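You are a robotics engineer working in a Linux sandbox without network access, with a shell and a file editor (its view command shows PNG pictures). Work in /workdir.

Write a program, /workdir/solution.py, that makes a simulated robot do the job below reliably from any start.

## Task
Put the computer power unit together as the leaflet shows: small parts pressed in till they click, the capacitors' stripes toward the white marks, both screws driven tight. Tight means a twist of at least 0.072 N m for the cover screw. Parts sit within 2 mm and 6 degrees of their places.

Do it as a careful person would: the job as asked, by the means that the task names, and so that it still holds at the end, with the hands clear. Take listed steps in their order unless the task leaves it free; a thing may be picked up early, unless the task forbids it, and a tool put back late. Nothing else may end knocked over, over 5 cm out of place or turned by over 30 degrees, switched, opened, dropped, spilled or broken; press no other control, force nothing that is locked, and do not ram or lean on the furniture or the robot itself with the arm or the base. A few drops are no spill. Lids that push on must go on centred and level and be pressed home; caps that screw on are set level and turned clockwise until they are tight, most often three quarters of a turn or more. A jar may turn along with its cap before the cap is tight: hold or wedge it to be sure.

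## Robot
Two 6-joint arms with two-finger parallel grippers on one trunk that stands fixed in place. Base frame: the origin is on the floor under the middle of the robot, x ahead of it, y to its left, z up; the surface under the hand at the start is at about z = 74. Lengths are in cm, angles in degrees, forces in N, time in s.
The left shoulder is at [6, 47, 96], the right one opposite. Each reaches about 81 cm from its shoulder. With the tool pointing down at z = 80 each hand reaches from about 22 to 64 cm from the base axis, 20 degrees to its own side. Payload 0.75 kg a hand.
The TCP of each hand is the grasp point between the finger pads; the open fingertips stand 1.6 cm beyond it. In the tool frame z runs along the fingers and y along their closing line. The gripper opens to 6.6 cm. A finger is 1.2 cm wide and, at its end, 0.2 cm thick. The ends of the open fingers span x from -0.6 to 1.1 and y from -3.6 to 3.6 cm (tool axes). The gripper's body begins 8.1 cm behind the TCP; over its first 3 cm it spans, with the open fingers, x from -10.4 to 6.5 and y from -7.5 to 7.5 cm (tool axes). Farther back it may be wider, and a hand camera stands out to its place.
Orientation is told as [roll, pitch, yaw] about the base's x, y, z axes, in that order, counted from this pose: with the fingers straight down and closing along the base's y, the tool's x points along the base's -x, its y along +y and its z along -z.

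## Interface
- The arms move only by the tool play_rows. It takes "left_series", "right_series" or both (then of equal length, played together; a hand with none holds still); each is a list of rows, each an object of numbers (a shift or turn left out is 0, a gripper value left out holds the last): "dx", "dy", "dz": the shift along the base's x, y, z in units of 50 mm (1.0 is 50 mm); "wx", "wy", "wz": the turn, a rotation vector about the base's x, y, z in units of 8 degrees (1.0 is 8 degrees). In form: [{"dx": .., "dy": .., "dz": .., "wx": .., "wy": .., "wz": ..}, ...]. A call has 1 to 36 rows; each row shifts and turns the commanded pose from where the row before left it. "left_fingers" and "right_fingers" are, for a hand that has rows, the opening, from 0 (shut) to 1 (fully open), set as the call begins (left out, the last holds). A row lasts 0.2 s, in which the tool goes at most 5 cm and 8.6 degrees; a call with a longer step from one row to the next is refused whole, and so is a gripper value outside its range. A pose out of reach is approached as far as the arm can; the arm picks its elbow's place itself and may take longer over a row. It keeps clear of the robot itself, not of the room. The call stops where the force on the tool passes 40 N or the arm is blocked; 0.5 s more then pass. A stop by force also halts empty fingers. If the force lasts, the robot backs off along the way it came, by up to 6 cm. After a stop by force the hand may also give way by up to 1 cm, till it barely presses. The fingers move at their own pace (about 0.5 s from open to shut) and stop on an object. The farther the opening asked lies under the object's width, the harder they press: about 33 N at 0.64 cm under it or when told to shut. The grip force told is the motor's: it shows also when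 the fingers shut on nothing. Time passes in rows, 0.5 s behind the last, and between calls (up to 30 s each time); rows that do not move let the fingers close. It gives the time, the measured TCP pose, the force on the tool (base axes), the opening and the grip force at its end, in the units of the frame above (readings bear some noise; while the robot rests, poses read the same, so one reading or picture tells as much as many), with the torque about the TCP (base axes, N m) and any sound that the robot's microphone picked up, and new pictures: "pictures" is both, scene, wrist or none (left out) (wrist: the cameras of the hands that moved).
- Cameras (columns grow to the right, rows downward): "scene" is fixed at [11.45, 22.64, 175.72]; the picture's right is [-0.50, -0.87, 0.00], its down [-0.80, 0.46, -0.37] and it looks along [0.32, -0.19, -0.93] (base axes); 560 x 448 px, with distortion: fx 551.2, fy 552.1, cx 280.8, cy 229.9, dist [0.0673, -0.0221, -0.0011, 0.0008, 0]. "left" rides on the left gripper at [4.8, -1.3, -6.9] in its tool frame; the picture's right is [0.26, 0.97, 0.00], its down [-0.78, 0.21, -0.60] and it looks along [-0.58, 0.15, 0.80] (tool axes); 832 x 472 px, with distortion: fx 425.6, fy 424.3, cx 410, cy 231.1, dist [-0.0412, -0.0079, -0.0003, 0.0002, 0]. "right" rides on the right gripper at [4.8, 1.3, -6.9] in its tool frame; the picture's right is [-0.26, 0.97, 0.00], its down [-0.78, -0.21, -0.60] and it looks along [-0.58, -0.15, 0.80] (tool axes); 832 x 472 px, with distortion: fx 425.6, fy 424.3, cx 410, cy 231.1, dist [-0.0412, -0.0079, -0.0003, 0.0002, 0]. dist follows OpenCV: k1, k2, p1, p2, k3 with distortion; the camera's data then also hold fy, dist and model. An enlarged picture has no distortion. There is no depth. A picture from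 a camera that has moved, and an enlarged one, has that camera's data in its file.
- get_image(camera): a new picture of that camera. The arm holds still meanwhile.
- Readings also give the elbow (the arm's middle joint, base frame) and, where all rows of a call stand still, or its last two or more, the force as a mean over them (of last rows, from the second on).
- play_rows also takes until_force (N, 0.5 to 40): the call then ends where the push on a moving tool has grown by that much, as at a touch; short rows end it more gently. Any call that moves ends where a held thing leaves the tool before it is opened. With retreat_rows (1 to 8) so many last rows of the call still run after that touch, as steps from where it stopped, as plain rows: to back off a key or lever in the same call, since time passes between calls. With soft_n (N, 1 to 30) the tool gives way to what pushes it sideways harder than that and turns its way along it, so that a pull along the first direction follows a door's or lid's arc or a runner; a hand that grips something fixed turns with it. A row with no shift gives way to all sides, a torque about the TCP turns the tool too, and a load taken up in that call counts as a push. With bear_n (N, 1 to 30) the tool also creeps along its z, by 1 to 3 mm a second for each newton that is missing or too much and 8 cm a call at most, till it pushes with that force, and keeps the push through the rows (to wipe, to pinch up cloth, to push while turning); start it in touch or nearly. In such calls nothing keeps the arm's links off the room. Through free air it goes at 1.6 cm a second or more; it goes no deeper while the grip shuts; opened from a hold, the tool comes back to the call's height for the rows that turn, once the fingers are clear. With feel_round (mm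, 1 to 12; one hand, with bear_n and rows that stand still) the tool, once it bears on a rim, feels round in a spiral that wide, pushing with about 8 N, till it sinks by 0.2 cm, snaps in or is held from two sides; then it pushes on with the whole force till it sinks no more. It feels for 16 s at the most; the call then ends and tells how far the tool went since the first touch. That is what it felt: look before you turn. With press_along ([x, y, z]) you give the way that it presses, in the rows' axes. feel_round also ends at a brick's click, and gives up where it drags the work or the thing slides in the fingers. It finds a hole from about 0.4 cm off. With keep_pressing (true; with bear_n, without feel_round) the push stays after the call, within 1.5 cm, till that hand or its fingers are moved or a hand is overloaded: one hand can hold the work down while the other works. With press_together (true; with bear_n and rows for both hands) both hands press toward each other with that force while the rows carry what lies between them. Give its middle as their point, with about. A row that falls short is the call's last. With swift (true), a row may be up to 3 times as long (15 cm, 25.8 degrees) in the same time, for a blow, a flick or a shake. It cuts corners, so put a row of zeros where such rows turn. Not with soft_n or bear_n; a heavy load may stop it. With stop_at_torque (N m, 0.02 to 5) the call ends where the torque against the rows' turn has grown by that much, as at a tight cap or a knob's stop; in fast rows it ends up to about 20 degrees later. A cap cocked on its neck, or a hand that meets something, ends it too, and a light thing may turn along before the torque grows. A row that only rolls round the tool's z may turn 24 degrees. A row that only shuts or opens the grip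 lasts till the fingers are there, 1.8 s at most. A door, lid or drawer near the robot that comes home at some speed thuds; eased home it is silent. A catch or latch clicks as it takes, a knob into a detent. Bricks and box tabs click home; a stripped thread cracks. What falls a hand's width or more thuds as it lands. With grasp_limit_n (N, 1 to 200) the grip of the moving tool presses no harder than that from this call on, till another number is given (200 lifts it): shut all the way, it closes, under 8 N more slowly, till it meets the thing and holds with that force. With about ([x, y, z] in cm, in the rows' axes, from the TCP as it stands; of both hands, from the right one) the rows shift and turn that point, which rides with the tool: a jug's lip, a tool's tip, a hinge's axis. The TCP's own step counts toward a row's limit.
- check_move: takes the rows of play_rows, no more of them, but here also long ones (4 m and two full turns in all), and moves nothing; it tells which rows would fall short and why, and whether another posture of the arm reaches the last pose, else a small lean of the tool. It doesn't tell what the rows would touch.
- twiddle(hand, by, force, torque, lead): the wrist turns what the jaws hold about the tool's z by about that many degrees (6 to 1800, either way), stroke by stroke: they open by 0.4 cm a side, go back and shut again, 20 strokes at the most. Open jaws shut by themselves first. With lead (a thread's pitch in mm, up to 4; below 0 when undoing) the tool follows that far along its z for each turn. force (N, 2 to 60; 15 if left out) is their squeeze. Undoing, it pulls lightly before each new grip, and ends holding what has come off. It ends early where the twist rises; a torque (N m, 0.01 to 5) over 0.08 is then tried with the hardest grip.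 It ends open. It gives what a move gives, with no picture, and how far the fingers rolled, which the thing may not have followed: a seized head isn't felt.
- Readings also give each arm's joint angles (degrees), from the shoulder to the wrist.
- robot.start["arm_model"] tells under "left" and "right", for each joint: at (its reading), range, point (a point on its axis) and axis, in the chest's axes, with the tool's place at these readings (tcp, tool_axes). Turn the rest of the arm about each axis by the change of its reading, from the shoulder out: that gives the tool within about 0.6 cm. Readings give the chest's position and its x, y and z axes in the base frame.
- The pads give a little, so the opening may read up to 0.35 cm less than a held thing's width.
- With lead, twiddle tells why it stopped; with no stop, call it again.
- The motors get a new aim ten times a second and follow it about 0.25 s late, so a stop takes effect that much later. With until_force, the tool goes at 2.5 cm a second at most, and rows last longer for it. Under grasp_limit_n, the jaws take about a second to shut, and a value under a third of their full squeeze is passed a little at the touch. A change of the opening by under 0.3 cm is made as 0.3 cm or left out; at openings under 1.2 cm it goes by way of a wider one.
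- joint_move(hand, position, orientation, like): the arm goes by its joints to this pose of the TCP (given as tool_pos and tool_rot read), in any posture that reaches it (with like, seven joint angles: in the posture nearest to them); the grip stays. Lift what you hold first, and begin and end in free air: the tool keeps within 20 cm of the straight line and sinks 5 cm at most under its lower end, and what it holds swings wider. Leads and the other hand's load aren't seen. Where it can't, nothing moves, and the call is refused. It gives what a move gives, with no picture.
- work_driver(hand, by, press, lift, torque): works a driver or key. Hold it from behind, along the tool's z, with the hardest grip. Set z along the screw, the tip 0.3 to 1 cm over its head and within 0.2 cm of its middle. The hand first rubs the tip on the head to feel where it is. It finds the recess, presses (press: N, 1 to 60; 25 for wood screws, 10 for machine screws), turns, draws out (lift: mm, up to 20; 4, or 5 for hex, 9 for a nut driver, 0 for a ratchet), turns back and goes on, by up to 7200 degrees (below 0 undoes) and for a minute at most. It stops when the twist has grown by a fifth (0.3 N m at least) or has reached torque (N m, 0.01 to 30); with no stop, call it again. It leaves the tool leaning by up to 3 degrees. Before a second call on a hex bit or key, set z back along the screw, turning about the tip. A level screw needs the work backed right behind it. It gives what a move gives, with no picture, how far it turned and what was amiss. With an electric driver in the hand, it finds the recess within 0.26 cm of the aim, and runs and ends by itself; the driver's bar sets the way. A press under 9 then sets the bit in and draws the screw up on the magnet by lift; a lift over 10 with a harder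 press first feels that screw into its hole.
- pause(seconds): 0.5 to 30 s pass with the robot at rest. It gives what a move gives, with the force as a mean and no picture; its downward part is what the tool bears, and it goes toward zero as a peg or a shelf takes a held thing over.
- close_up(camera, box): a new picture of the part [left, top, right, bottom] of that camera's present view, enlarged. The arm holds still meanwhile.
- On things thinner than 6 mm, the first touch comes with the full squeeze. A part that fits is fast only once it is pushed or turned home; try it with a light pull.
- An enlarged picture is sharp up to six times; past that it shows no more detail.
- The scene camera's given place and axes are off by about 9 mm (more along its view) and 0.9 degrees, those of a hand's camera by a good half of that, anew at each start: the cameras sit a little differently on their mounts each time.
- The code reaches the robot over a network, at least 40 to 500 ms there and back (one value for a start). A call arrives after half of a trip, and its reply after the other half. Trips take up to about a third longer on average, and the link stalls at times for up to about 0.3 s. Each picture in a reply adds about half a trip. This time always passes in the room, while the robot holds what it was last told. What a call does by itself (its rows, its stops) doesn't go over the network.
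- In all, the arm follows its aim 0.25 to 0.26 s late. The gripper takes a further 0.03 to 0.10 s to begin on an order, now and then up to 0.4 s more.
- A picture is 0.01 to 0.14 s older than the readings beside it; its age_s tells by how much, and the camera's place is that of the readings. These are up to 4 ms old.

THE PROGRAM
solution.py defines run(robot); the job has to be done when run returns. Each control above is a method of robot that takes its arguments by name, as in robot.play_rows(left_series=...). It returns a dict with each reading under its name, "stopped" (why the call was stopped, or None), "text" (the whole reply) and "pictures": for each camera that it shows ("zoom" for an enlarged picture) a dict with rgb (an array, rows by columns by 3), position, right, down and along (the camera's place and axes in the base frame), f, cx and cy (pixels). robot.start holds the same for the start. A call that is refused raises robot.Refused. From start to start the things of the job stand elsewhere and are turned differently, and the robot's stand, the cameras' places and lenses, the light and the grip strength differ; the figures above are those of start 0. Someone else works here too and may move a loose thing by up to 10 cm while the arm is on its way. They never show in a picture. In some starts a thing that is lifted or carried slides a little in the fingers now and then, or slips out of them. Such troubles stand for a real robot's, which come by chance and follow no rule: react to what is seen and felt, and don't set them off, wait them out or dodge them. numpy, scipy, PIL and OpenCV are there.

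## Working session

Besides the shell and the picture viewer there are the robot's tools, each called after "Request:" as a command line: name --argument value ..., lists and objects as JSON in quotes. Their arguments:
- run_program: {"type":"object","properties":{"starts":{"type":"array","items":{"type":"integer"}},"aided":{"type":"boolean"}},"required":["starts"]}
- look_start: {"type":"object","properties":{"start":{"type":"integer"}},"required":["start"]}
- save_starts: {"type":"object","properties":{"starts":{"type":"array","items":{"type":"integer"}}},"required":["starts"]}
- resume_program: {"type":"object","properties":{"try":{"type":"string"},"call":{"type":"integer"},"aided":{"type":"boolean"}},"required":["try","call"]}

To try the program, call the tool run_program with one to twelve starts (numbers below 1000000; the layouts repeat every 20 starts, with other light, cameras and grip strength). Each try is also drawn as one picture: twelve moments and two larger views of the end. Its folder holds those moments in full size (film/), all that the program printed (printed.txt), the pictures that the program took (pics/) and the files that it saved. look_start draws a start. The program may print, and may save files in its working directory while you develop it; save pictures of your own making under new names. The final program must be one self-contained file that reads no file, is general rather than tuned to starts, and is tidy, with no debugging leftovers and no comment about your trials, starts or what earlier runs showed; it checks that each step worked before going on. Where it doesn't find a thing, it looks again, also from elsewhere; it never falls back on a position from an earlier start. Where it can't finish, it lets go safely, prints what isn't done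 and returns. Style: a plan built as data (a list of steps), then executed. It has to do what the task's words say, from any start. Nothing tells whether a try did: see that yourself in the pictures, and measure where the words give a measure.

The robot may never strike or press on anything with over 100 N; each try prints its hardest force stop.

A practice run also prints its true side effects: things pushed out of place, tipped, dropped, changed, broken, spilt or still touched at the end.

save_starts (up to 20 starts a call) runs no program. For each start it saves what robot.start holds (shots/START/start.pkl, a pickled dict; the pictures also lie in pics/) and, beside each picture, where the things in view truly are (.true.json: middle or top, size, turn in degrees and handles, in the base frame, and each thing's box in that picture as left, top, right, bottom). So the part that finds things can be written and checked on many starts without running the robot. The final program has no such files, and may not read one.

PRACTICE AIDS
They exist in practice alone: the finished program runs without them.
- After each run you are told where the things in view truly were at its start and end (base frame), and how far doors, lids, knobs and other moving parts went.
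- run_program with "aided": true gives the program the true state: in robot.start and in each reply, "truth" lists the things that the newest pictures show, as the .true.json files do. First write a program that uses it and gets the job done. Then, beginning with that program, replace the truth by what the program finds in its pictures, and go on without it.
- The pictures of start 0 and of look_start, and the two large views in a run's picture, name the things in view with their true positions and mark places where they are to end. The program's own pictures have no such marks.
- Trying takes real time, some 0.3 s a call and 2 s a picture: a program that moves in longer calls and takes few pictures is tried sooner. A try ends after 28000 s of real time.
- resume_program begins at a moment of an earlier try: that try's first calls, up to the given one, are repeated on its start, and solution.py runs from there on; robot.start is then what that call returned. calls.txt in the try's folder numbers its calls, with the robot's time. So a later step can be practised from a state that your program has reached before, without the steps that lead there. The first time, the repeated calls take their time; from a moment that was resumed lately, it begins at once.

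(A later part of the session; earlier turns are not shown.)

```bash
cd /workdir; cat src/e_arm.py src/f_terrain.py
```

```text
# ---------------------------------------------------------------- arms

SIDES = {'left': 1, 'right': -1}
FULL_OPENING = 6.6
ROW_SHIFT, ROW_TURN = 5.0, 8.0
FRICTION_BAND = np.array([0.2, 0.58, 0.24, 0.06, 0.05, 0.15])
ROCKING = np.array([0, 0, 0, 0, 0, 1.2])
GRAVITY_SAG = np.array([0.0, 0.0, -0.9, 0.0, 0.3, 0.0])
STIFFNESS = np.array([0.75, 4.6, 4.0, 0.33, 0.65, 0.18])
WANDER = np.array([0.05, 0.05, 0.05, 0.2, 0.2, 0.2])


class Trouble(Exception):
    """A step went wrong; the text tells how."""


def camera_pose(picture):
    axes = np.c_[picture['right'], picture['down'], picture['along']]
    return pose(picture['position'], Rotation.from_matrix(axes).as_matrix())


def rows_between(start, end):
    step = gap(start, end) / np.repeat([ROW_SHIFT, ROW_TURN], 3)
    count = int(max(norm(step[:3]), norm(step[3:])) / 0.95) + 1
    return [dict(zip(('dx', 'dy', 'dz', 'wx', 'wy', 'wz'), (step / count).tolist()))] * count


class Motors:
    """Drives an arm by its joint readings.

    A joint moves only once its command is ahead of it by its friction band. That
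    lead is tracked, and is added to each move in the way that the joint has to go.
    """

    def __init__(self, robot, side):
        self.robot, self.side = robot, side
        self.kinematics = Kinematics((6.0, 47.0 * SIDES[side], 96.0), -SIDES[side])
        self.lead, self.clicks = np.zeros(6), 0
        self.read(robot.start)

    def read(self, reply):
        side = self.side
        rotation = Rotation.from_euler('xyz', reply[side + '_tool_rot'], degrees=True).as_matrix() @ DOWN
        self.reply, self.reading = reply, pose(reply[side + '_tool_pos'], rotation)
        self.joints = self.kinematics.backward(self.reading)
        self.opening = reply[side + '_gripper_width']
        self.force = np.array(reply.get(side + '_mean force', reply[side + '_force']))
        self.clicks += 'snap' in reply['text'] or 'click' in reply['text']

    def rows(self, commands):
        tools = [self.kinematics.forward(q + GRAVITY_SAG) for q in [self.joints + self.lead, *commands]]
        return [row for start, end in zip(tools, tools[1:]) for row in rows_between(start, end)]

    def play(self, commands, fine=False, **options):
        """Lead the command through these joint angles; tells whether every row was played.

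        The robot ignores steps under about a millimetre, so fine moves rock the hand a little as they go.
        """
        if fine:
            commands = [q + ROCKING * (-1)**k for k, q in enumerate(commands + commands[-1:])] + commands[-1:]
        rows = self.rows(commands)
        for first in range(0, len(rows), 36):
            self.read(self.robot.play_rows(**{self.side + '_series': rows[first:first + 36]}, **options))
            if self.reply['stopped'] or 'out of reach' in self.reply['text']:
                self.lead = np.zeros(6)
                return False
        self.lead = commands[-1] - self.joints
        return True

    def follow(self, path, touching=False, **options):
        """Move along these joint angles; tells whether every row was played."""
        band = FRICTION_BAND * (1, norm((self.reading[:3, 3] - self.kinematics.shoulder)[:2]) / 50, 1, 1, 1, 1)
        lead, way, commands = self.lead, np.zeros(6), []
        last = turned = self.joints
        for joints in path:
            now = np.where(np.abs(joints - last) > 0.03, np.sign(joints - last), 0)
            turned = np.where(now * way < 0, last, turned)
            way, last = np.where(now, now, way), np.where(now, joints, last)
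            lead = np.where(now, now * np.maximum(band, now * lead), lead)
            commands.append(joints + lead)
        if not self.play(commands + commands[-1:], **options):
            return False
        if not touching:
            self.lead = np.where((self.joints - turned) * way > 0.1, way * band, self.lead)
        return True

    def set_opening(self, width, wait=3):
        fingers = {self.side + '_fingers': float(np.clip(width / FULL_OPENING, 0, 1))}
        self.play([self.joints + self.lead] * wait, **fingers)

    def gape(self):
        """The true gap between the fingers; the reading is less while they squeeze."""
        return self.opening + 0.15 * (self.reply[self.side + '_finger_force'] > 15)

    def may_reach(self, joints):
        """Whether the robot finds this posture clear of its own body."""
        step = gap(self.reading, self.kinematics.forward(joints)) / np.repeat([ROW_SHIFT, ROW_TURN], 3)
        row = dict(zip(('dx', 'dy', 'dz', 'wx', 'wy', 'wz'), step.tolist()))
        return 'every row' in self.robot.check_move(**{self.side + '_series': [row]})['text']


class Arm(Motors):
    """An arm in the world's axes. A Kalman filter learns, from each look, where the hand truly is.

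    Its state holds four errors of six numbers each: of the robot's stand, of the
    joint readings, of the hand on the wrist, and a small rest that wanders as the arm moves.
    """

    def __init__(self, robot, side):
        self.errors, self.stand = np.zeros(24), np.eye(4)
        self.doubt = spread_of(1.5, 1.5, 1, 0.4, 0.4, 2, *[2.0] * 6, *[0.12] * 3, *[0.7] * 3, *WANDER)
        self.reading = None
        super().__init__(robot, side)
        self.mount = inverse(self.reading) @ camera_pose(robot.start['pictures'][side])

    def read(self, reply):
        before = self.reading
        super().read(reply)
        if before is not None:
            kept = math.exp(-norm(gap(before, self.reading) / np.repeat([8.0, 25.0], 3)))
            fade = np.r_[np.ones(18), np.full(6, kept)]
            self.errors *= fade
            self.doubt *= np.outer(fade, fade)
            self.doubt[18:, 18:] += (1 - kept**2) * spread_of(*WANDER)

    def ends(self):
        stand, _, hand, wander = self.errors.reshape(4, 6)
        return nudged(np.eye(4), stand) @ self.stand, nudged(np.eye(4), hand + wander)

    def tool(self, joints=None):
        stand, hand = self.ends()
        return stand @ self.kinematics.forward((self.joints if joints is None else joints) + self.errors[6:12]) @ hand

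    def joints_for(self, tools):
        stand, hand = self.ends()
        return self.kinematics.backward(inverse(stand) @ tools @ inverse(hand)) - self.errors[6:12]

    def jacobian(self, joints=None):
        joints = self.joints if joints is None else joints
        return both(self.ends()[0]) @ self.kinematics.jacobian(joints + self.errors[6:12])

    def sensitivity(self):
        tool = self.tool()
        return np.hstack([lever(tool[:3, 3]), self.jacobian(), both(tool), both(tool)])

    def belief(self):
        rows = self.sensitivity()
        return Belief(self.side, 'world', self.tool(), rows @ self.doubt @ rows.T)

    def learn(self, belief):
        """Take over what a fit made of this arm's own belief."""
        rows, before = self.sensitivity(), self.belief().spread
        gain = self.doubt @ rows.T @ np.linalg.inv(before)
        for _ in range(3):
            self.errors += gain @ gap(self.tool(), belief.mean)
        self.doubt -= gain @ (before - belief.spread) @ gain.T
# ---------------------------------------------------------------- keeping clear

MARGINS = np.array([0.1, 0.2, 0.4, 0.8, 1.5, 2.5, 4.5])


def lattice(xs, ys, zs, spacing):
    """Points on the faces of a box."""
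    axes = [np.linspace(a, b, int(math.ceil((b - a) / spacing)) + 1) for a, b in (xs, ys, zs)]
    points = corners(*axes)
    return points[((points == points.min(0)) | (points == points.max(0))).any(1)]


def finger_outline():
    """Points on the finger of the +y side, with the grade of margin that each needs."""
    points = []
    for z in (1.6, 1.25, 0.9, 0.45, 0.0, -0.6, -1.2, -2.0, -2.8, -3.6):
        part = (1.6 - z) / 5.2
        for x in np.linspace(-0.2 - 1.8 * part, 0.8 + 1.2 * part, 3 + int(3 * part)):
            points += [(x, y, z, 0 if z > -0.1 else 1) for y in (0.5 * part, 0.16 + 2.25 * part)]
    knuckle = lattice((-2.8, 2.8), (0.55, 3.2), (-7.0, -4.5), 1.4)
    return np.vstack([points, np.c_[knuckle, np.full(len(knuckle), 2)]])


FINGER = finger_outline()
PALM = np.vstack([np.c_[points, np.full(len(points), grade)] for points, grade in (
    (lattice((-3.1, 3.1), (-7.5, 7.5), (-9.6, -7.2), 1.6), 3),
    (lattice((3.1, 6.5), (-2.6, 2.6), (-9.6, -6.9), 1.8), 3),
    (lattice((-2.1, 2.1), (-2.1, 2.1), (-2.3, 0), 1.5) @ turn(-25 * Y) + (-8.25, 0, -10.4), 3),
    (lattice((-3.0, 3.0), (-3.0, 3.0), (-22.0, -10.0), 3.0), 4))])


def hand_outline(opening):
    finger = FINGER + (0, opening / 2, 0, 0)
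    return np.vstack([finger, finger * (1, -1, 1, 1), PALM])


def surface_points(mesh, count):
    """Points strewn evenly over a mesh, the face of each, and the area that each stands for."""
    a, b, c = (mesh.points[mesh.faces[:, k]] for k in range(3))
    areas = np.cumsum(np.linalg.norm(np.cross(b - a, c - a), axis=1) / 2)
    face = np.searchsorted(areas, (np.arange(count) + 0.5) / count * areas[-1])
    u, v = np.sqrt(np.arange(count) * 0.7549 % 1)[:, None], (np.arange(count) * 0.5698 % 1)[:, None]
    return a[face] * (1 - u) + b[face] * u * (1 - v) + c[face] * u * v, face, areas[-1] / count


class Terrain:
    """How high things stand over each spot. What clears it may also rise straight up."""

    CELL, CORNER, SHAPE = 0.1, np.array([-40.0, -60.0]), (800, 1200)

    def __init__(self, things):
        heights = np.full(self.SHAPE, -1.2, np.float32)
        tops = np.vstack([carry(place, mesh.points)[mesh.faces[mesh.normals @ place[2, :3] > -0.01]]
                          for mesh, place in things])
        outlines = np.rint((tops[..., 1::-1] - self.CORNER[::-1]) / self.CELL * 16).astype(np.int32)
        levels = tops[..., 2].max(1)
        for k in np.argsort(levels):
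            cv2.fillConvexPoly(heights, outlines[k], float(levels[k]), shift=4)
        self.heights, self.grown = heights, np.empty((len(MARGINS), *self.SHAPE), np.float32)
        reached = 0
        for grade, margin in enumerate(MARGINS):
            for reached in range(reached + 1, round(margin / self.CELL) + 1):
                shape = cv2.MORPH_CROSS if reached % 2 else cv2.MORPH_RECT
                heights = cv2.dilate(heights, cv2.getStructuringElement(shape, (3, 3)))
            self.grown[grade] = heights + 0.8 * margin

    def cells(self, points):
        cells = np.clip((points[..., :2] - self.CORNER) / self.CELL + 0.5, 0, np.subtract(self.SHAPE, 1)).astype(int)
        return cells[..., 0], cells[..., 1]

    def room(self, points, grades):
        """How far each point lies over the terrain grown by the margin of its grade."""
        return points[..., 2] - self.grown[(np.minimum(grades, len(MARGINS) - 1), *self.cells(points))]

    def clearance(self, tools, outline, extra=0):
        """The least room of an outline, for each of a stack of poses."""
        points = outline[:, :3] @ np.swapaxes(tools[:, :3, :3], 1, 2) + tools[:, None, :3, 3]
        return self.room(points, outline[:, 3].astype(int) + extra).min(1)

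    def forearm_clearance(self, arm, joints):
        swing, upper = np.radians(arm.kinematics.sense * joints[:, 0]), np.radians(joints[:, 1] + UPPER_ARM_BEND)
        lower = np.radians(joints[:, 1] + joints[:, 2])
        along = np.linspace(0.3, 1.0, 6) * FOREARM
        out = UPPER_ARM * np.sin(upper)[:, None] + np.sin(lower)[:, None] * along
        up = UPPER_ARM * np.cos(upper)[:, None] + np.cos(lower)[:, None] * along
        points = np.stack([out * np.cos(swing)[:, None], out * np.sin(swing)[:, None], up - 2.0], -1)
        return self.room(carry(arm.ends()[0], points + arm.kinematics.shoulder), 6).min(1)

    def in_sight(self, eyes, target):
        """Whether the target can be seen from each of these places."""
        rays = eyes - target
        steps = np.arange(1.0, 20.0, 0.2)[:, None, None] * rays / np.linalg.norm(rays, axis=1, keepdims=True) + target
        return (steps[..., 2] > self.heights[self.cells(steps)]).all(0)


def strain(joints):
    """How awkward postures are; infinite where the arm cannot hold them or steer well."""
    with np.errstate(invalid='ignore'):
        slack = np.minimum(joints - JOINT_LOW, JOINT_HIGH - joints).min(-1)
        stretch = joints[..., 2] - UPPER_ARM_BEND
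        usable = (slack > 3) & (stretch > 14) & (joints[..., 4] > 12)
        cost = (np.maximum(35 - stretch, 0) / 20)**2 + (np.maximum(30 - joints[..., 4], 0) / 18)**2
        cost += (np.maximum(15 - slack, 0) / 12)**2 + (joints[..., 3] / 150)**2
    return np.where(usable, cost, np.inf)


def eased(count):
    return (1 - np.cos(np.linspace(0, np.pi, count + 1)[1:])) / 2


def straight(arm, start, end, pace=1.0):
    """Joint angles along the straight line between two poses, a row apart."""
    step = gap(start, end)
    count = int(1.6 * max(norm(step[:3]) / pace, norm(step[3:]) / (3 * pace))) + 1
    return arm.joints_for(np.array([nudged(start, step * part) for part in eased(count)]))


def arch(start, end, rise):
    """Joint angles from one posture to another, with the shoulder raised on the way."""
    count = int(1.6 * max(np.abs((end - start) * (2.2, 2.2, 1.5, 1, 1, 0.7)).max() / 9, rise / 3)) + 2
    parts = eased(count)
    path = start + parts[:, None] * (end - start)
    lift = rise * 2 * np.sqrt(parts * (1 - parts))
    path[:, 1] -= lift
    path[:, 4] = np.clip(path[:, 4] + lift * np.cos(np.radians(path[:, 3])), 5, JOINT_HIGH[4] - 3)
    return path


def way_to(arm, goal, terrain, outline):
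    """Joint angles that lead to a pose: straight up, over everything, and straight down."""
    def stairs(tool, margin):
        lifts = np.array([0.0, 1.5, 3.0, 5.0, 7.0, 9.0, 12.0, 15.0, 18.0, 22.0])
        tools = np.array([shifted(tool, lift * Z) for lift in lifts])
        joints = arm.joints_for(tools)
        fine = (terrain.clearance(tools, outline, margin) > 0) & (joints[:, 2] > UPPER_ARM_BEND + 8)
        fine &= (joints > JOINT_LOW).all(1) & (joints < JOINT_HIGH).all(1)
        return list(zip(lifts[fine], tools[fine], joints[fine]))[:3]

    start = arm.tool()
    for near, far in ((2, 3), (2, 2), (1, 2), (1, 1)):
        choices = [(up[0] + down[0] + 0.7 * rise, up, down, rise)
                   for up in stairs(start, near) for down in stairs(goal, near) for rise in (0, 4, 8, 13, 19, 27)]
        for _, up, down, rise in sorted(choices, key=lambda choice: choice[0]):
            path = arch(up[2], down[2], rise)
            dense = np.linspace(np.vstack([up[2], path[:-1]]), path, 3, endpoint=False).reshape(-1, 6)
            tools = np.array([arm.tool(joints) for joints in dense])
            away = np.minimum(*[np.linalg.norm(tools[:, :3, 3] - end[1][:3, 3], axis=1) for end in (up, down)]) > 4
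            if (terrain.clearance(tools, outline, near).min() > -0.1 and terrain.forearm_clearance(arm, dense).min() > 0
                    and (terrain.clearance(tools, outline, far)[away] > 0).all()):
                return [*(straight(arm, start, up[1]) if up[0] else ()), *path,
                        *(straight(arm, down[1], goal) if down[0] else ())]
    return None
```

```bash
cd /workdir; cat src/g_scene.py src/h_search.py
```

```text
# ---------------------------------------------------------------- what is where

MESHES = {name: Mesh(solids) for name, solids in dict(
    bench=bench_solids(), case=case_solids(), board=board_solids(), fuse=fuse_solids(), choke=choke_solids(),
    card=card_solids(), capacitor=capacitor_solids(), fan=fan_solids(), cover=cover_solids(), screw=screw_solids(),
    driver=driver_solids(), finger=finger_solids(), finger2=mirrored(finger_solids()), knuckle=knuckle_solids(),
    knuckle2=mirrored(knuckle_solids())).items()}
LEAFLET = Mesh([solid for k in range(9) for solid in box((17 + 1.5 * k, 40), (-34, 34), (-1, 3 * k + 2.5), 'white')])
TRUNK = Mesh(box((-5, 17.2), (-62, 62), (70, 83.5), 'black'))
UNSEEN = Mesh(box((-15, 15), (-38, 42), (0, 9.3), 'black'))
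ELBOW_ROOM = Mesh(post(0, 0, 8.0, (0, 30), 'black'))
BENCH_HEIGHT = 75.2

# Where the kit's holders keep their parts, and how closely.
HELD_READY = {
    'case': (pose((1, 0, 0)), (0.06, 0.06, 0.01, 0.05, 0.05, 0.5)),
    'board': (pose((6, 17.1, 1.36)), (0.1, 0.1, 0.03, 0.3, 0.3, 1)),
    'fuse': (pose((-11.5, 17, 1.1)), (0.03, 0.05, 0.03, 1, 0.1, 1)),
    'card': (pose((-11.5, 26.5, 0.3)), (0.08, 0.05, 0.03, 1, 3, 2)),
    'driver': (pose((*DRIVER_STAND, 0)), (0.3, 0.3, 0.1, 3, 3, 0.1)),
}
LEAST_DOUBT = spread_of(0.01, 0.01, 0.01, 0.1, 0.1, 0.1)


def kind_of(name):
    return name.split()[0]


def finger_bodies(frame, opening, blind):
    return [Body(MESHES[name + suffix], frame, pose(sign * opening / 2 * Y), blind or name == 'knuckle')
            for name in ('finger', 'knuckle') for suffix, sign in (('', 1), ('2', -1))]


def locate_bench(views):
    """The pose of the work board in the base frame: the oblong that covers the most brown."""
    xs, ys = np.arange(-10, 110, 0.5), np.arange(-70, 80, 0.5)
    ground = np.stack(np.broadcast_arrays(xs[:, None], ys, BENCH_HEIGHT), -1)
    votes = np.zeros(ground.shape[:2], np.float32)
    for view in views:
        lit, hues = view.tones[..., 0] > 3.45, view.tones[..., 1:]
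        hues = hues - np.median(hues[lit & (hues[..., 0] < np.median(hues[lit][:, 0]))], 0)
        brown = np.square((hues - (0.42, 0.04)) / (0.13, 0.05)).sum(-1) < 2.4
        pixels = view.project({'base': np.eye(4)}, ground)
        votes += look_up(np.float32(brown - 0.5 * (lit & (hues[..., 0] < 0.2))), pixels) * view.holds(pixels)
    around = corners(*[np.arange(-45, 45.1, 0.5)] * 2, [0]).reshape(181, 181, 3)
    best = []
    for yaw in range(-12, 13, 2):
        outside = (np.abs(around @ turn(yaw * Z)[:, :2]) - (15, 38)).max(-1)
        shape = np.float32(2.0 * (outside < 0) - (outside < 4))
        _, score, _, (column, row) = cv2.minMaxLoc(cv2.filter2D(votes, -1, shape, borderType=cv2.BORDER_CONSTANT))
        best.append((score, xs[row], ys[column], yaw))
    _, x, y, yaw = max(best)
    return pose((x, y, BENCH_HEIGHT), turn(yaw * Z))


class Scene:
    """Beliefs about the parts, kept true by the pictures of the hand cameras."""

    def __init__(self, robot):
        self.robot = robot
        self.arms = {side: Arm(robot, side) for side in SIDES}
        self.beliefs = {name: Belief(name, 'world', place, spread_of(*doubt)) for name, (place, doubt) in HELD_READY.items()}
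        self.surveyed = False

    def pose_of(self, name):
        if name in self.beliefs:
            return self.pose_of(self.beliefs[name].parent) @ self.beliefs[name].mean
        return self.arms[name].tool() if name in self.arms else np.eye(4)

    def poses(self):
        return {name: self.pose_of(name) for name in ['world', *self.arms, *self.beliefs]}

    def bodies(self, without=()):
        return [Body(MESHES['bench'], 'world')] + [
            Body(MESHES[kind_of(name)], name) for name in self.beliefs if name not in without]

    def put(self, name, parent, place, doubt):
        """Believe that a part lies at this place in the world and from now on rides on parent."""
        self.beliefs[name] = Belief(name, parent, inverse(self.pose_of(parent)) @ place, spread_of(*doubt))

    def loosen(self, name):
        """Allow that a part has been nudged since it was last seen."""
        belief = self.beliefs[name]
        self.beliefs[name] = belief._replace(spread=belief.spread + spread_of(0.06, 0.06, 0.03, 0.7, 0.7, 1.5))

    def terrain(self, arm, without=(), added=()):
        held = [name for name, belief in self.beliefs.items() if belief.parent in self.arms]
        things = [(body.mesh, self.pose_of(body.frame)) for body in self.bodies([*held, *without])]
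        things += [(LEAFLET, np.eye(4)), (TRUNK, arm.ends()[0])] + [(UNSEEN, np.eye(4))] * (not self.surveyed)
        if 'driver' in held and 'driver' not in without and self.beliefs['driver'].parent != arm.side:
            things.append((ELBOW_ROOM, self.pose_of('driver')))
        return Terrain([*things, *added])

    def view(self, arm, around=None):
        """A new picture from a hand's camera, enlarged to take in some points if they are given."""
        if around is None:
            picture = self.robot.get_image(camera=arm.side)['pictures'][arm.side]
        else:
            picture = self.robot.close_up(camera=arm.side, box=self.zoom_box(arm, around))['pictures']['zoom']
        fingers = [body for hand in self.arms.values() for body in finger_bodies(hand.side, hand.gape(), True)]
        return View(picture, arm.side, arm.mount, fingers)

    def zoom_box(self, arm, points):
        wide = self.robot.start['pictures'][arm.side]
        size = np.array(wide['rgb'].shape[1::-1])
        local = carry(inverse(arm.tool() @ arm.mount), points)
        pixels = wide['f'] * local[:, :2] / np.maximum(local[:, 2:], 2.0) + (wide['cx'], wide['cy'])
        low, high = np.clip(pixels.min(0), 0, size), np.clip(pixels.max(0), 0, size)
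        half = size / 2 * np.clip(((high - low) / size).max(), 0.25, 1.0)
        middle = np.clip((low + high) / 2, half, size - half)
        return [int(value) for value in (*(middle - half), *(middle + half))]

    def fit(self, arm, views):
        return Fit(views, self.bodies(), self.poses(), [arm.belief(), *self.beliefs.values()])

    def adopt(self, arm, fit):
        arm.learn(fit.belief(arm.side))
        for name, old in self.beliefs.items():
            new = fit.belief(name, old.parent)
            self.beliefs[name] = new._replace(spread=new.spread + LEAST_DOUBT * (np.diag(new.spread) < 0.98 * np.diag(old.spread)))

    def look(self, arm, around=None, wide=True, held=None):
        """Bring the beliefs in line with new pictures: a wide one, and one enlarged around some points."""
        views = [self.view(arm)] if wide else []
        if around is not None:
            views.append(self.view(arm, around))
        fit, doubt = self.fit(arm, views), arm.belief().spread
        if np.trace(doubt[:3, :3]) > 0.3**2:
            fit.search(arm.side, doubt, (8, 4))
        fit.refine(10, 6, 4)
        if not self.registered(fit):
            fit = self.fit(arm, views).search(arm.side, 9 * doubt, (8, 4)).refine(10, 6, 4)
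        if held and fit.support(held)[0] < 0.55:
            slack = both(fit.poses[arm.side]) @ spread_of(0.25, 0.03, 0.25, 2, 12, 2) @ both(fit.poses[arm.side]).T
            again = Fit(views, fit.bodies, fit.poses, fit.beliefs).search(held, slack, (12, 6)).refine(8, 5, 4)
            fit = max(fit, again, key=lambda candidate: candidate.support(held)[0])
        if self.registered(fit):
            self.adopt(arm, fit)
        return fit

    @staticmethod
    def registered(fit):
        share, count = fit.support('world', 'case', 'board')
        return share > 0.5 or count < 40

    def outline_of(self, name, margin=0.0, place=None):
        """The corners of a box around a part."""
        points = MESHES[kind_of(name)].points
        return carry(self.pose_of(name) if place is None else place, corners(*zip(points.min(0) - margin, points.max(0) + margin)))

    def calibrate_camera(self, arm):
        """Find where a camera sits on its hand from how the fingers show; returns a view with open fingers."""
        views = []
        for opening in (1.2, 2.6, 4.4, FULL_OPENING):
            arm.set_opening(opening)
            picture = self.robot.get_image(camera=arm.side)['pictures'][arm.side]
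            views.append(View(picture, 'camera', np.eye(4), finger_bodies('hand', arm.opening, False)))
        belief = Belief('camera', 'hand', arm.mount, spread_of(0.5, 0.5, 0.5, 0.5, 0.5, 0.5))
        fit = Fit(views, [], {'hand': np.eye(4), 'camera': arm.mount}, [belief])
        fit.search('camera', belief.spread, (12, 6)).refine(20, 10, 6, 4)
        if fit.support()[0] < 0.6:
            raise Trouble(f'the {arm.side} camera does not show its fingers clearly')
        arm.mount = fit.poses['camera']
        return picture

    def register(self, arm, picture):
        """Find the work board in an arm's first picture, and with it the arm's place in the world."""
        own = View(picture, 'base', arm.reading @ arm.mount)
        fixed = self.robot.get_image(camera='scene')['pictures']['scene']
        fixed = View(fixed, 'base', camera_pose(fixed))
        stands = [other.ends()[0] for other in self.arms.values() if other.errors.any()]
        stands += [inverse(locate_bench(views)) for views in ([own], [own, fixed], [fixed])]
        view, tries = View(picture, arm.side, arm.mount, finger_bodies(arm.side, arm.opening, True)), []
        for arm.stand in stands:
            fit = self.fit(arm, [view]).search(arm.side, arm.belief().spread, (16, 8, 4)).refine(12, 8, 5, 4)
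            tries.append((fit.support()[0] * (fit.support()[1] > 150), arm.stand, fit))
            if tries[-1][0] > 0.7:
                break
        support, arm.stand, fit = max(tries, key=lambda entry: entry[0])
        if support < 0.58:
            raise Trouble(f'the {arm.side} camera does not show the work board')
        self.adopt(arm, fit)
        return fit
# ---------------------------------------------------------------- finding loose parts


def lying(kind, rotation):
    """The pose in which a part rests on the bench, turned like this, with its middle over the origin."""
    points, middle = MESHES[kind].points @ rotation.T, rotation @ MESHES[kind].middle
    return pose((-middle[0], -middle[1], -points[:, 2].min()), rotation)


UPRIGHT = np.eye(3)
END_FOR_END = pose((0, 0, 4.0), turn(180 * X))
LETTERING = (-13.0, 0.8, 8.5)
# The paint that gives each loose part away, and the ways in which it can rest.
LOOSE = {
    'cover': ('slate', [lying('cover', UPRIGHT)]),
    'fan': ('black', [lying('fan', UPRIGHT)]),
    'capacitor': ('blue', [lying('capacitor', turn(-90 * Y)), lying('capacitor', UPRIGHT)]),
    'choke': ('copper', [lying('choke', turn(94 * X)), lying('choke', UPRIGHT)]),
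    'screw': ('zinc', [lying('screw', turn(80 * X))]),
}
TONE_WIDTHS = {'brown': (0.4, 0.1, 0.04), 'copper': (0.45, 0.35, 0.16), 'blue': (0.45, 0.25, 0.09),
               'orange': (0.6, 0.3, 0.12), 'black': (0.5, 0.11, 0.04), 'slate': (0.55, 0.11, 0.04)}
Sighting = namedtuple('Sighting', 'match area support edges belief')


def is_big(kind):
    return MESHES[kind].radius > 4


def has_paint(indices, *paints):
    return np.isin(indices, [list(PAINTS).index(paint) for paint in paints])


def widened(mask, size):
    return cv2.dilate(mask.astype(np.uint8), np.ones((size, size), np.uint8)) > 0


class Evidence:
    """How much better than the bare bench or table each paint explains the pixels of a view."""

    def __init__(self, drawing, poses):
        self.view, self.poses, self.maps = drawing.view, poses, {}
        ground = self.view.on_level(poses, np.indices(drawing.paint.shape)[::-1].transpose(1, 2, 0), 0.0)
        beyond = np.maximum(np.abs(ground[..., 0]) - 15, np.abs(ground[..., 1]) - 38)
        bench, table = has_paint(drawing.paint, 'brown', 'line'), has_paint(drawing.paint, 'table') & (beyond < 18)
        self.bare = ~widened(~(bench | table), 5) & ~widened(drawing.hidden, 15)
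        cast = self.usual(self.view.tones, bench, tones(PAINTS['brown'][:3])) - tones(PAINTS['brown'][:3])
        self.tones = self.view.tones - cast
        grey = self.usual(self.tones, table & (beyond < 5) & (ground[..., 0] > -15), tones((175, 175, 170)))
        self.ground = np.where(bench, self.likelihood('brown'), self.likeness(grey, (0.25, 0.1, 0.04)))
        printed = (np.abs(ground[..., 0] - LETTERING[0]) < LETTERING[1]) & (np.abs(ground[..., 1]) < LETTERING[2])
        self.weights = np.float32(self.bare * np.where(printed, 0.4, 1.0))

    def usual(self, image, region, default):
        values = image[region & self.bare][::7]
        return np.median(values, 0) if len(values) > 70 else default

    def likeness(self, tone, widths):
        misses = (self.tones - tone) / np.float32(widths)
        return np.log(np.exp(-0.5 * np.einsum('ijk,ijk->ij', misses, misses)) + 0.03)

    def likelihood(self, paint):
        return self.likeness(tones(PAINTS[paint][:3]), TONE_WIDTHS.get(paint, (0.7, 0.13, 0.05)))

    def of(self, paint):
        """From -1, where a pixel is surely bare, to 1, where it surely has this paint."""
        if paint not in self.maps:
            self.maps[paint] = np.float32(np.clip((self.likelihood(paint) - self.ground) / 2.5, -1, 1) * self.weights)
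        return self.maps[paint]

    def hot_spots(self, kind, rest, count):
        """Places on the bench where much of a part's main paint shows."""
        mesh = MESHES[kind]
        height = carry(rest, mesh.middle)[2] * (1.2 if is_big(kind) else 1.0)
        ground = corners(np.arange(-17, 17, 0.2), np.arange(-40, 42, 0.2), [height]).reshape(170, -1, 3)
        pixels = self.view.project(self.poses, ground)
        seen = np.maximum(look_up(self.of(LOOSE[kind][0]), pixels), -0.2) * self.view.holds(pixels)
        heat = cv2.GaussianBlur(seen, (0, 0), 1.7 * mesh.radius)
        spots = []
        for _ in range(count):
            _, peak, _, (column, row) = cv2.minMaxLoc(heat)
            if peak > 0.1:
                spots.append(ground[row, column] * (1, 1, 0))
            cv2.circle(heat, (column, row), int(6 * mesh.radius), -1, -1)
        return spots

    def cover(self, kind, places):
        """For each of a stack of poses: how much of a part's outline has its paints, in square cm."""
        mesh = MESHES[kind]
        points, face, area = surface_points(mesh, 260)
        local = inverse(self.view.camera(self.poses)) @ places
        turned = np.swapaxes(local[:, :3, :3], 1, 2)
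        points = points @ turned + local[:, None, :3, 3]
        facing = -np.einsum('ijk,ijk->ij', mesh.normals[face] @ turned, points) / np.linalg.norm(points, axis=2)
        pixels = self.view.pixels(points)
        total = np.zeros(len(places))
        for paint in np.unique(mesh.paint[face]):
            mine = mesh.paint[face] == paint
            seen = look_up(self.of(list(PAINTS)[paint]), pixels[:, mine]) * self.view.holds(pixels[:, mine])
            total += area * (seen * np.maximum(facing[:, mine], 0)).sum(1)
        return total

    def best_place(self, kind, rest, spot, yaws):
        """The pose near a spot in which a part best fills what shows there."""
        reach, yaws = 0.6 * MESHES[kind].radius, np.asarray(yaws, float)
        for sweep in (12.0, 4.0, 0.0):
            shifts = spot + corners(*[np.linspace(-reach, reach, 7)] * 2, [0])
            places = np.repeat([pose(rotation=turn(yaw * Z)) @ rest for yaw in yaws], len(shifts), 0)
            places[:, :3, 3] += np.tile(shifts, (len(yaws), 1))
            scores = self.cover(kind, places)
            best = int(np.argmax(scores))
            spot, reach = shifts[best % len(shifts)], reach / 3
            yaws = yaws[best // len(shifts)] + np.linspace(-sweep, sweep, 7)
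        return places[best]


def agreement(fit, evidence, name):
    """How well the pixels that a part covers bear out its paints (-1 to 1), and their area in square cm."""
    drawing = next(drawing for drawing in fit.drawings if drawing.view is evidence.view)
    mine = (drawing.owner == [body.frame for body in drawing.bodies].index(name)) & evidence.bare
    total = sum(evidence.of(list(PAINTS)[paint])[mine & (drawing.paint == paint)].sum() for paint in np.unique(drawing.paint[mine]))
    return total / max(evidence.weights[mine].sum(), 1), float(np.square(drawing.depth[mine] / drawing.view.f).sum())


def resting_doubt(kind):
    return (1, 1, 0.04, 0.3, 0.3, 8) if is_big(kind) else (0.3, 0.3, 0.06, 4, 4, 10)


def evidence_in(scene, view, without=()):
    poses = scene.poses()
    return Evidence(Drawing(view, scene.bodies(without), poses), poses)


def sightings(scene, evidence, name, rest, spot):
    """The ways in which a part may rest near a spot, each fitted to the picture, the best first."""
    kind, found = kind_of(name), []
    others = [body._replace(blind=body.frame != 'world') for body in scene.bodies([name])]
    for yaws in np.arange(0, 180 if kind == 'cover' else 360, 15).reshape(2, -1):
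        place = evidence.best_place(kind, rest, spot, yaws)
        belief = Belief(name, 'world', place, spread_of(*resting_doubt(kind)))
        fit = Fit([evidence.view], others + [Body(MESHES[kind], name)], {**evidence.poses, name: place}, [belief])
        if is_big(kind):
            fit.search(name, spread_of(1, 1, 0.01, 0.1, 0.1, 8), (8, 4), 600).refine(8)
        fit.refine(5, 3)
        match, area = agreement(fit, evidence, name)
        found.append(Sighting(match, area, *fit.support(name), fit.belief(name)))
    return sorted(found, key=merit, reverse=True)


def merit(sighting):
    return sighting.match * sighting.area * sighting.support


def plausible(sighting, kind, strict):
    middle = carry(sighting.belief.mean, MESHES[kind].middle)
    enough = sighting.area > (0.45 if strict else 0.2) * MESHES[kind].radius**2 * (0.5 if is_big(kind) else 1.0)
    return (enough and abs(middle[0]) < 19 and abs(middle[1]) < 42 and sighting.match > (0.55 if strict else 0.4)
            and sighting.support > (0.66 if strict else 0.5) and sighting.edges > (35 if strict else 6))


def spot_part(scene, arm, view, name):
    """Look for a missing part in a view, and confirm it enlarged; tells whether it was found."""
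    kind, evidence = kind_of(name), evidence_in(scene, view)
    rests = LOOSE[kind][1]
    hunches = [sightings(scene, evidence, name, rest, spot)[0] for rest in rests
               for spot in evidence.hot_spots(kind, rest, 2 if is_big(kind) else 4)]
    tried = []
    for hunch in sorted(hunches, key=merit, reverse=True):
        spot = carry(hunch.belief.mean, MESHES[kind].middle) * (1, 1, 0)
        if not plausible(hunch, kind, False) or any(norm(spot - other) < 1.5 for other in tried):
            continue
        tried.append(spot)
        close = evidence_in(scene, scene.view(arm, scene.outline_of(name, 2.0, hunch.belief.mean)))
        best = max((sightings(scene, close, name, rest, spot)[0] for rest in rests), key=merit)
        if plausible(best, kind, True):
            scene.beliefs[name] = best.belief._replace(spread=best.belief.spread + spread_of(0.15, 0.15, 0.02, 0.5, 0.5, 1))
            return True
    return False


def facing_shown(scene, view, name):
    """The pose of a fan or capacitor, turned round where its marks say so; None if no marked face is in sight."""
    place = scene.pose_of(name)
    eye = carry(inverse(place), view.camera(scene.poses())[:3, 3]) - MESHES[kind_of(name)].middle
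    circle = np.array([turn(angle * Z) @ -X for angle in range(0, 360, 4)])

    def shades(points):
        pixels = view.project(scene.poses(), carry(place, points))
        return look_up(view.tones, pixels) if view.holds(pixels, 3).all() else None

    if kind_of(name) == 'fan':
        hub = shades(0.8 * circle @ turn(90 * X) + (0, math.copysign(1.3, eye[1]), 4.05))
        if hub is None or abs(unit(eye)[1]) < 0.35:
            return None
        return place if (np.median(hub[:, 1]) > 0.6) == (eye[1] > 0) else place @ pose(rotation=turn(180 * Z))
    if eye[2] < 0:
        place, eye = place @ END_FOR_END, eye * (1, -1, -1)
    rim, disc = shades(0.92 * circle + 4 * Z), shades(0.45 * circle + 4 * Z)
    if rim is None or unit(eye - 2 * Z)[2] < 0.35:
        return None
    pale = sum(np.roll(rim[:, 0] + 0.5 * rim[:, 1], k) for k in range(-5, 6)) / 11
    if pale.max() - np.median(pale) + np.median(disc[:, 1]) - np.median(rim[:, 1]) < 0.65:
        return place @ END_FOR_END
    return place @ pose(rotation=turn(4 * np.argmax(pale) * Z))
```

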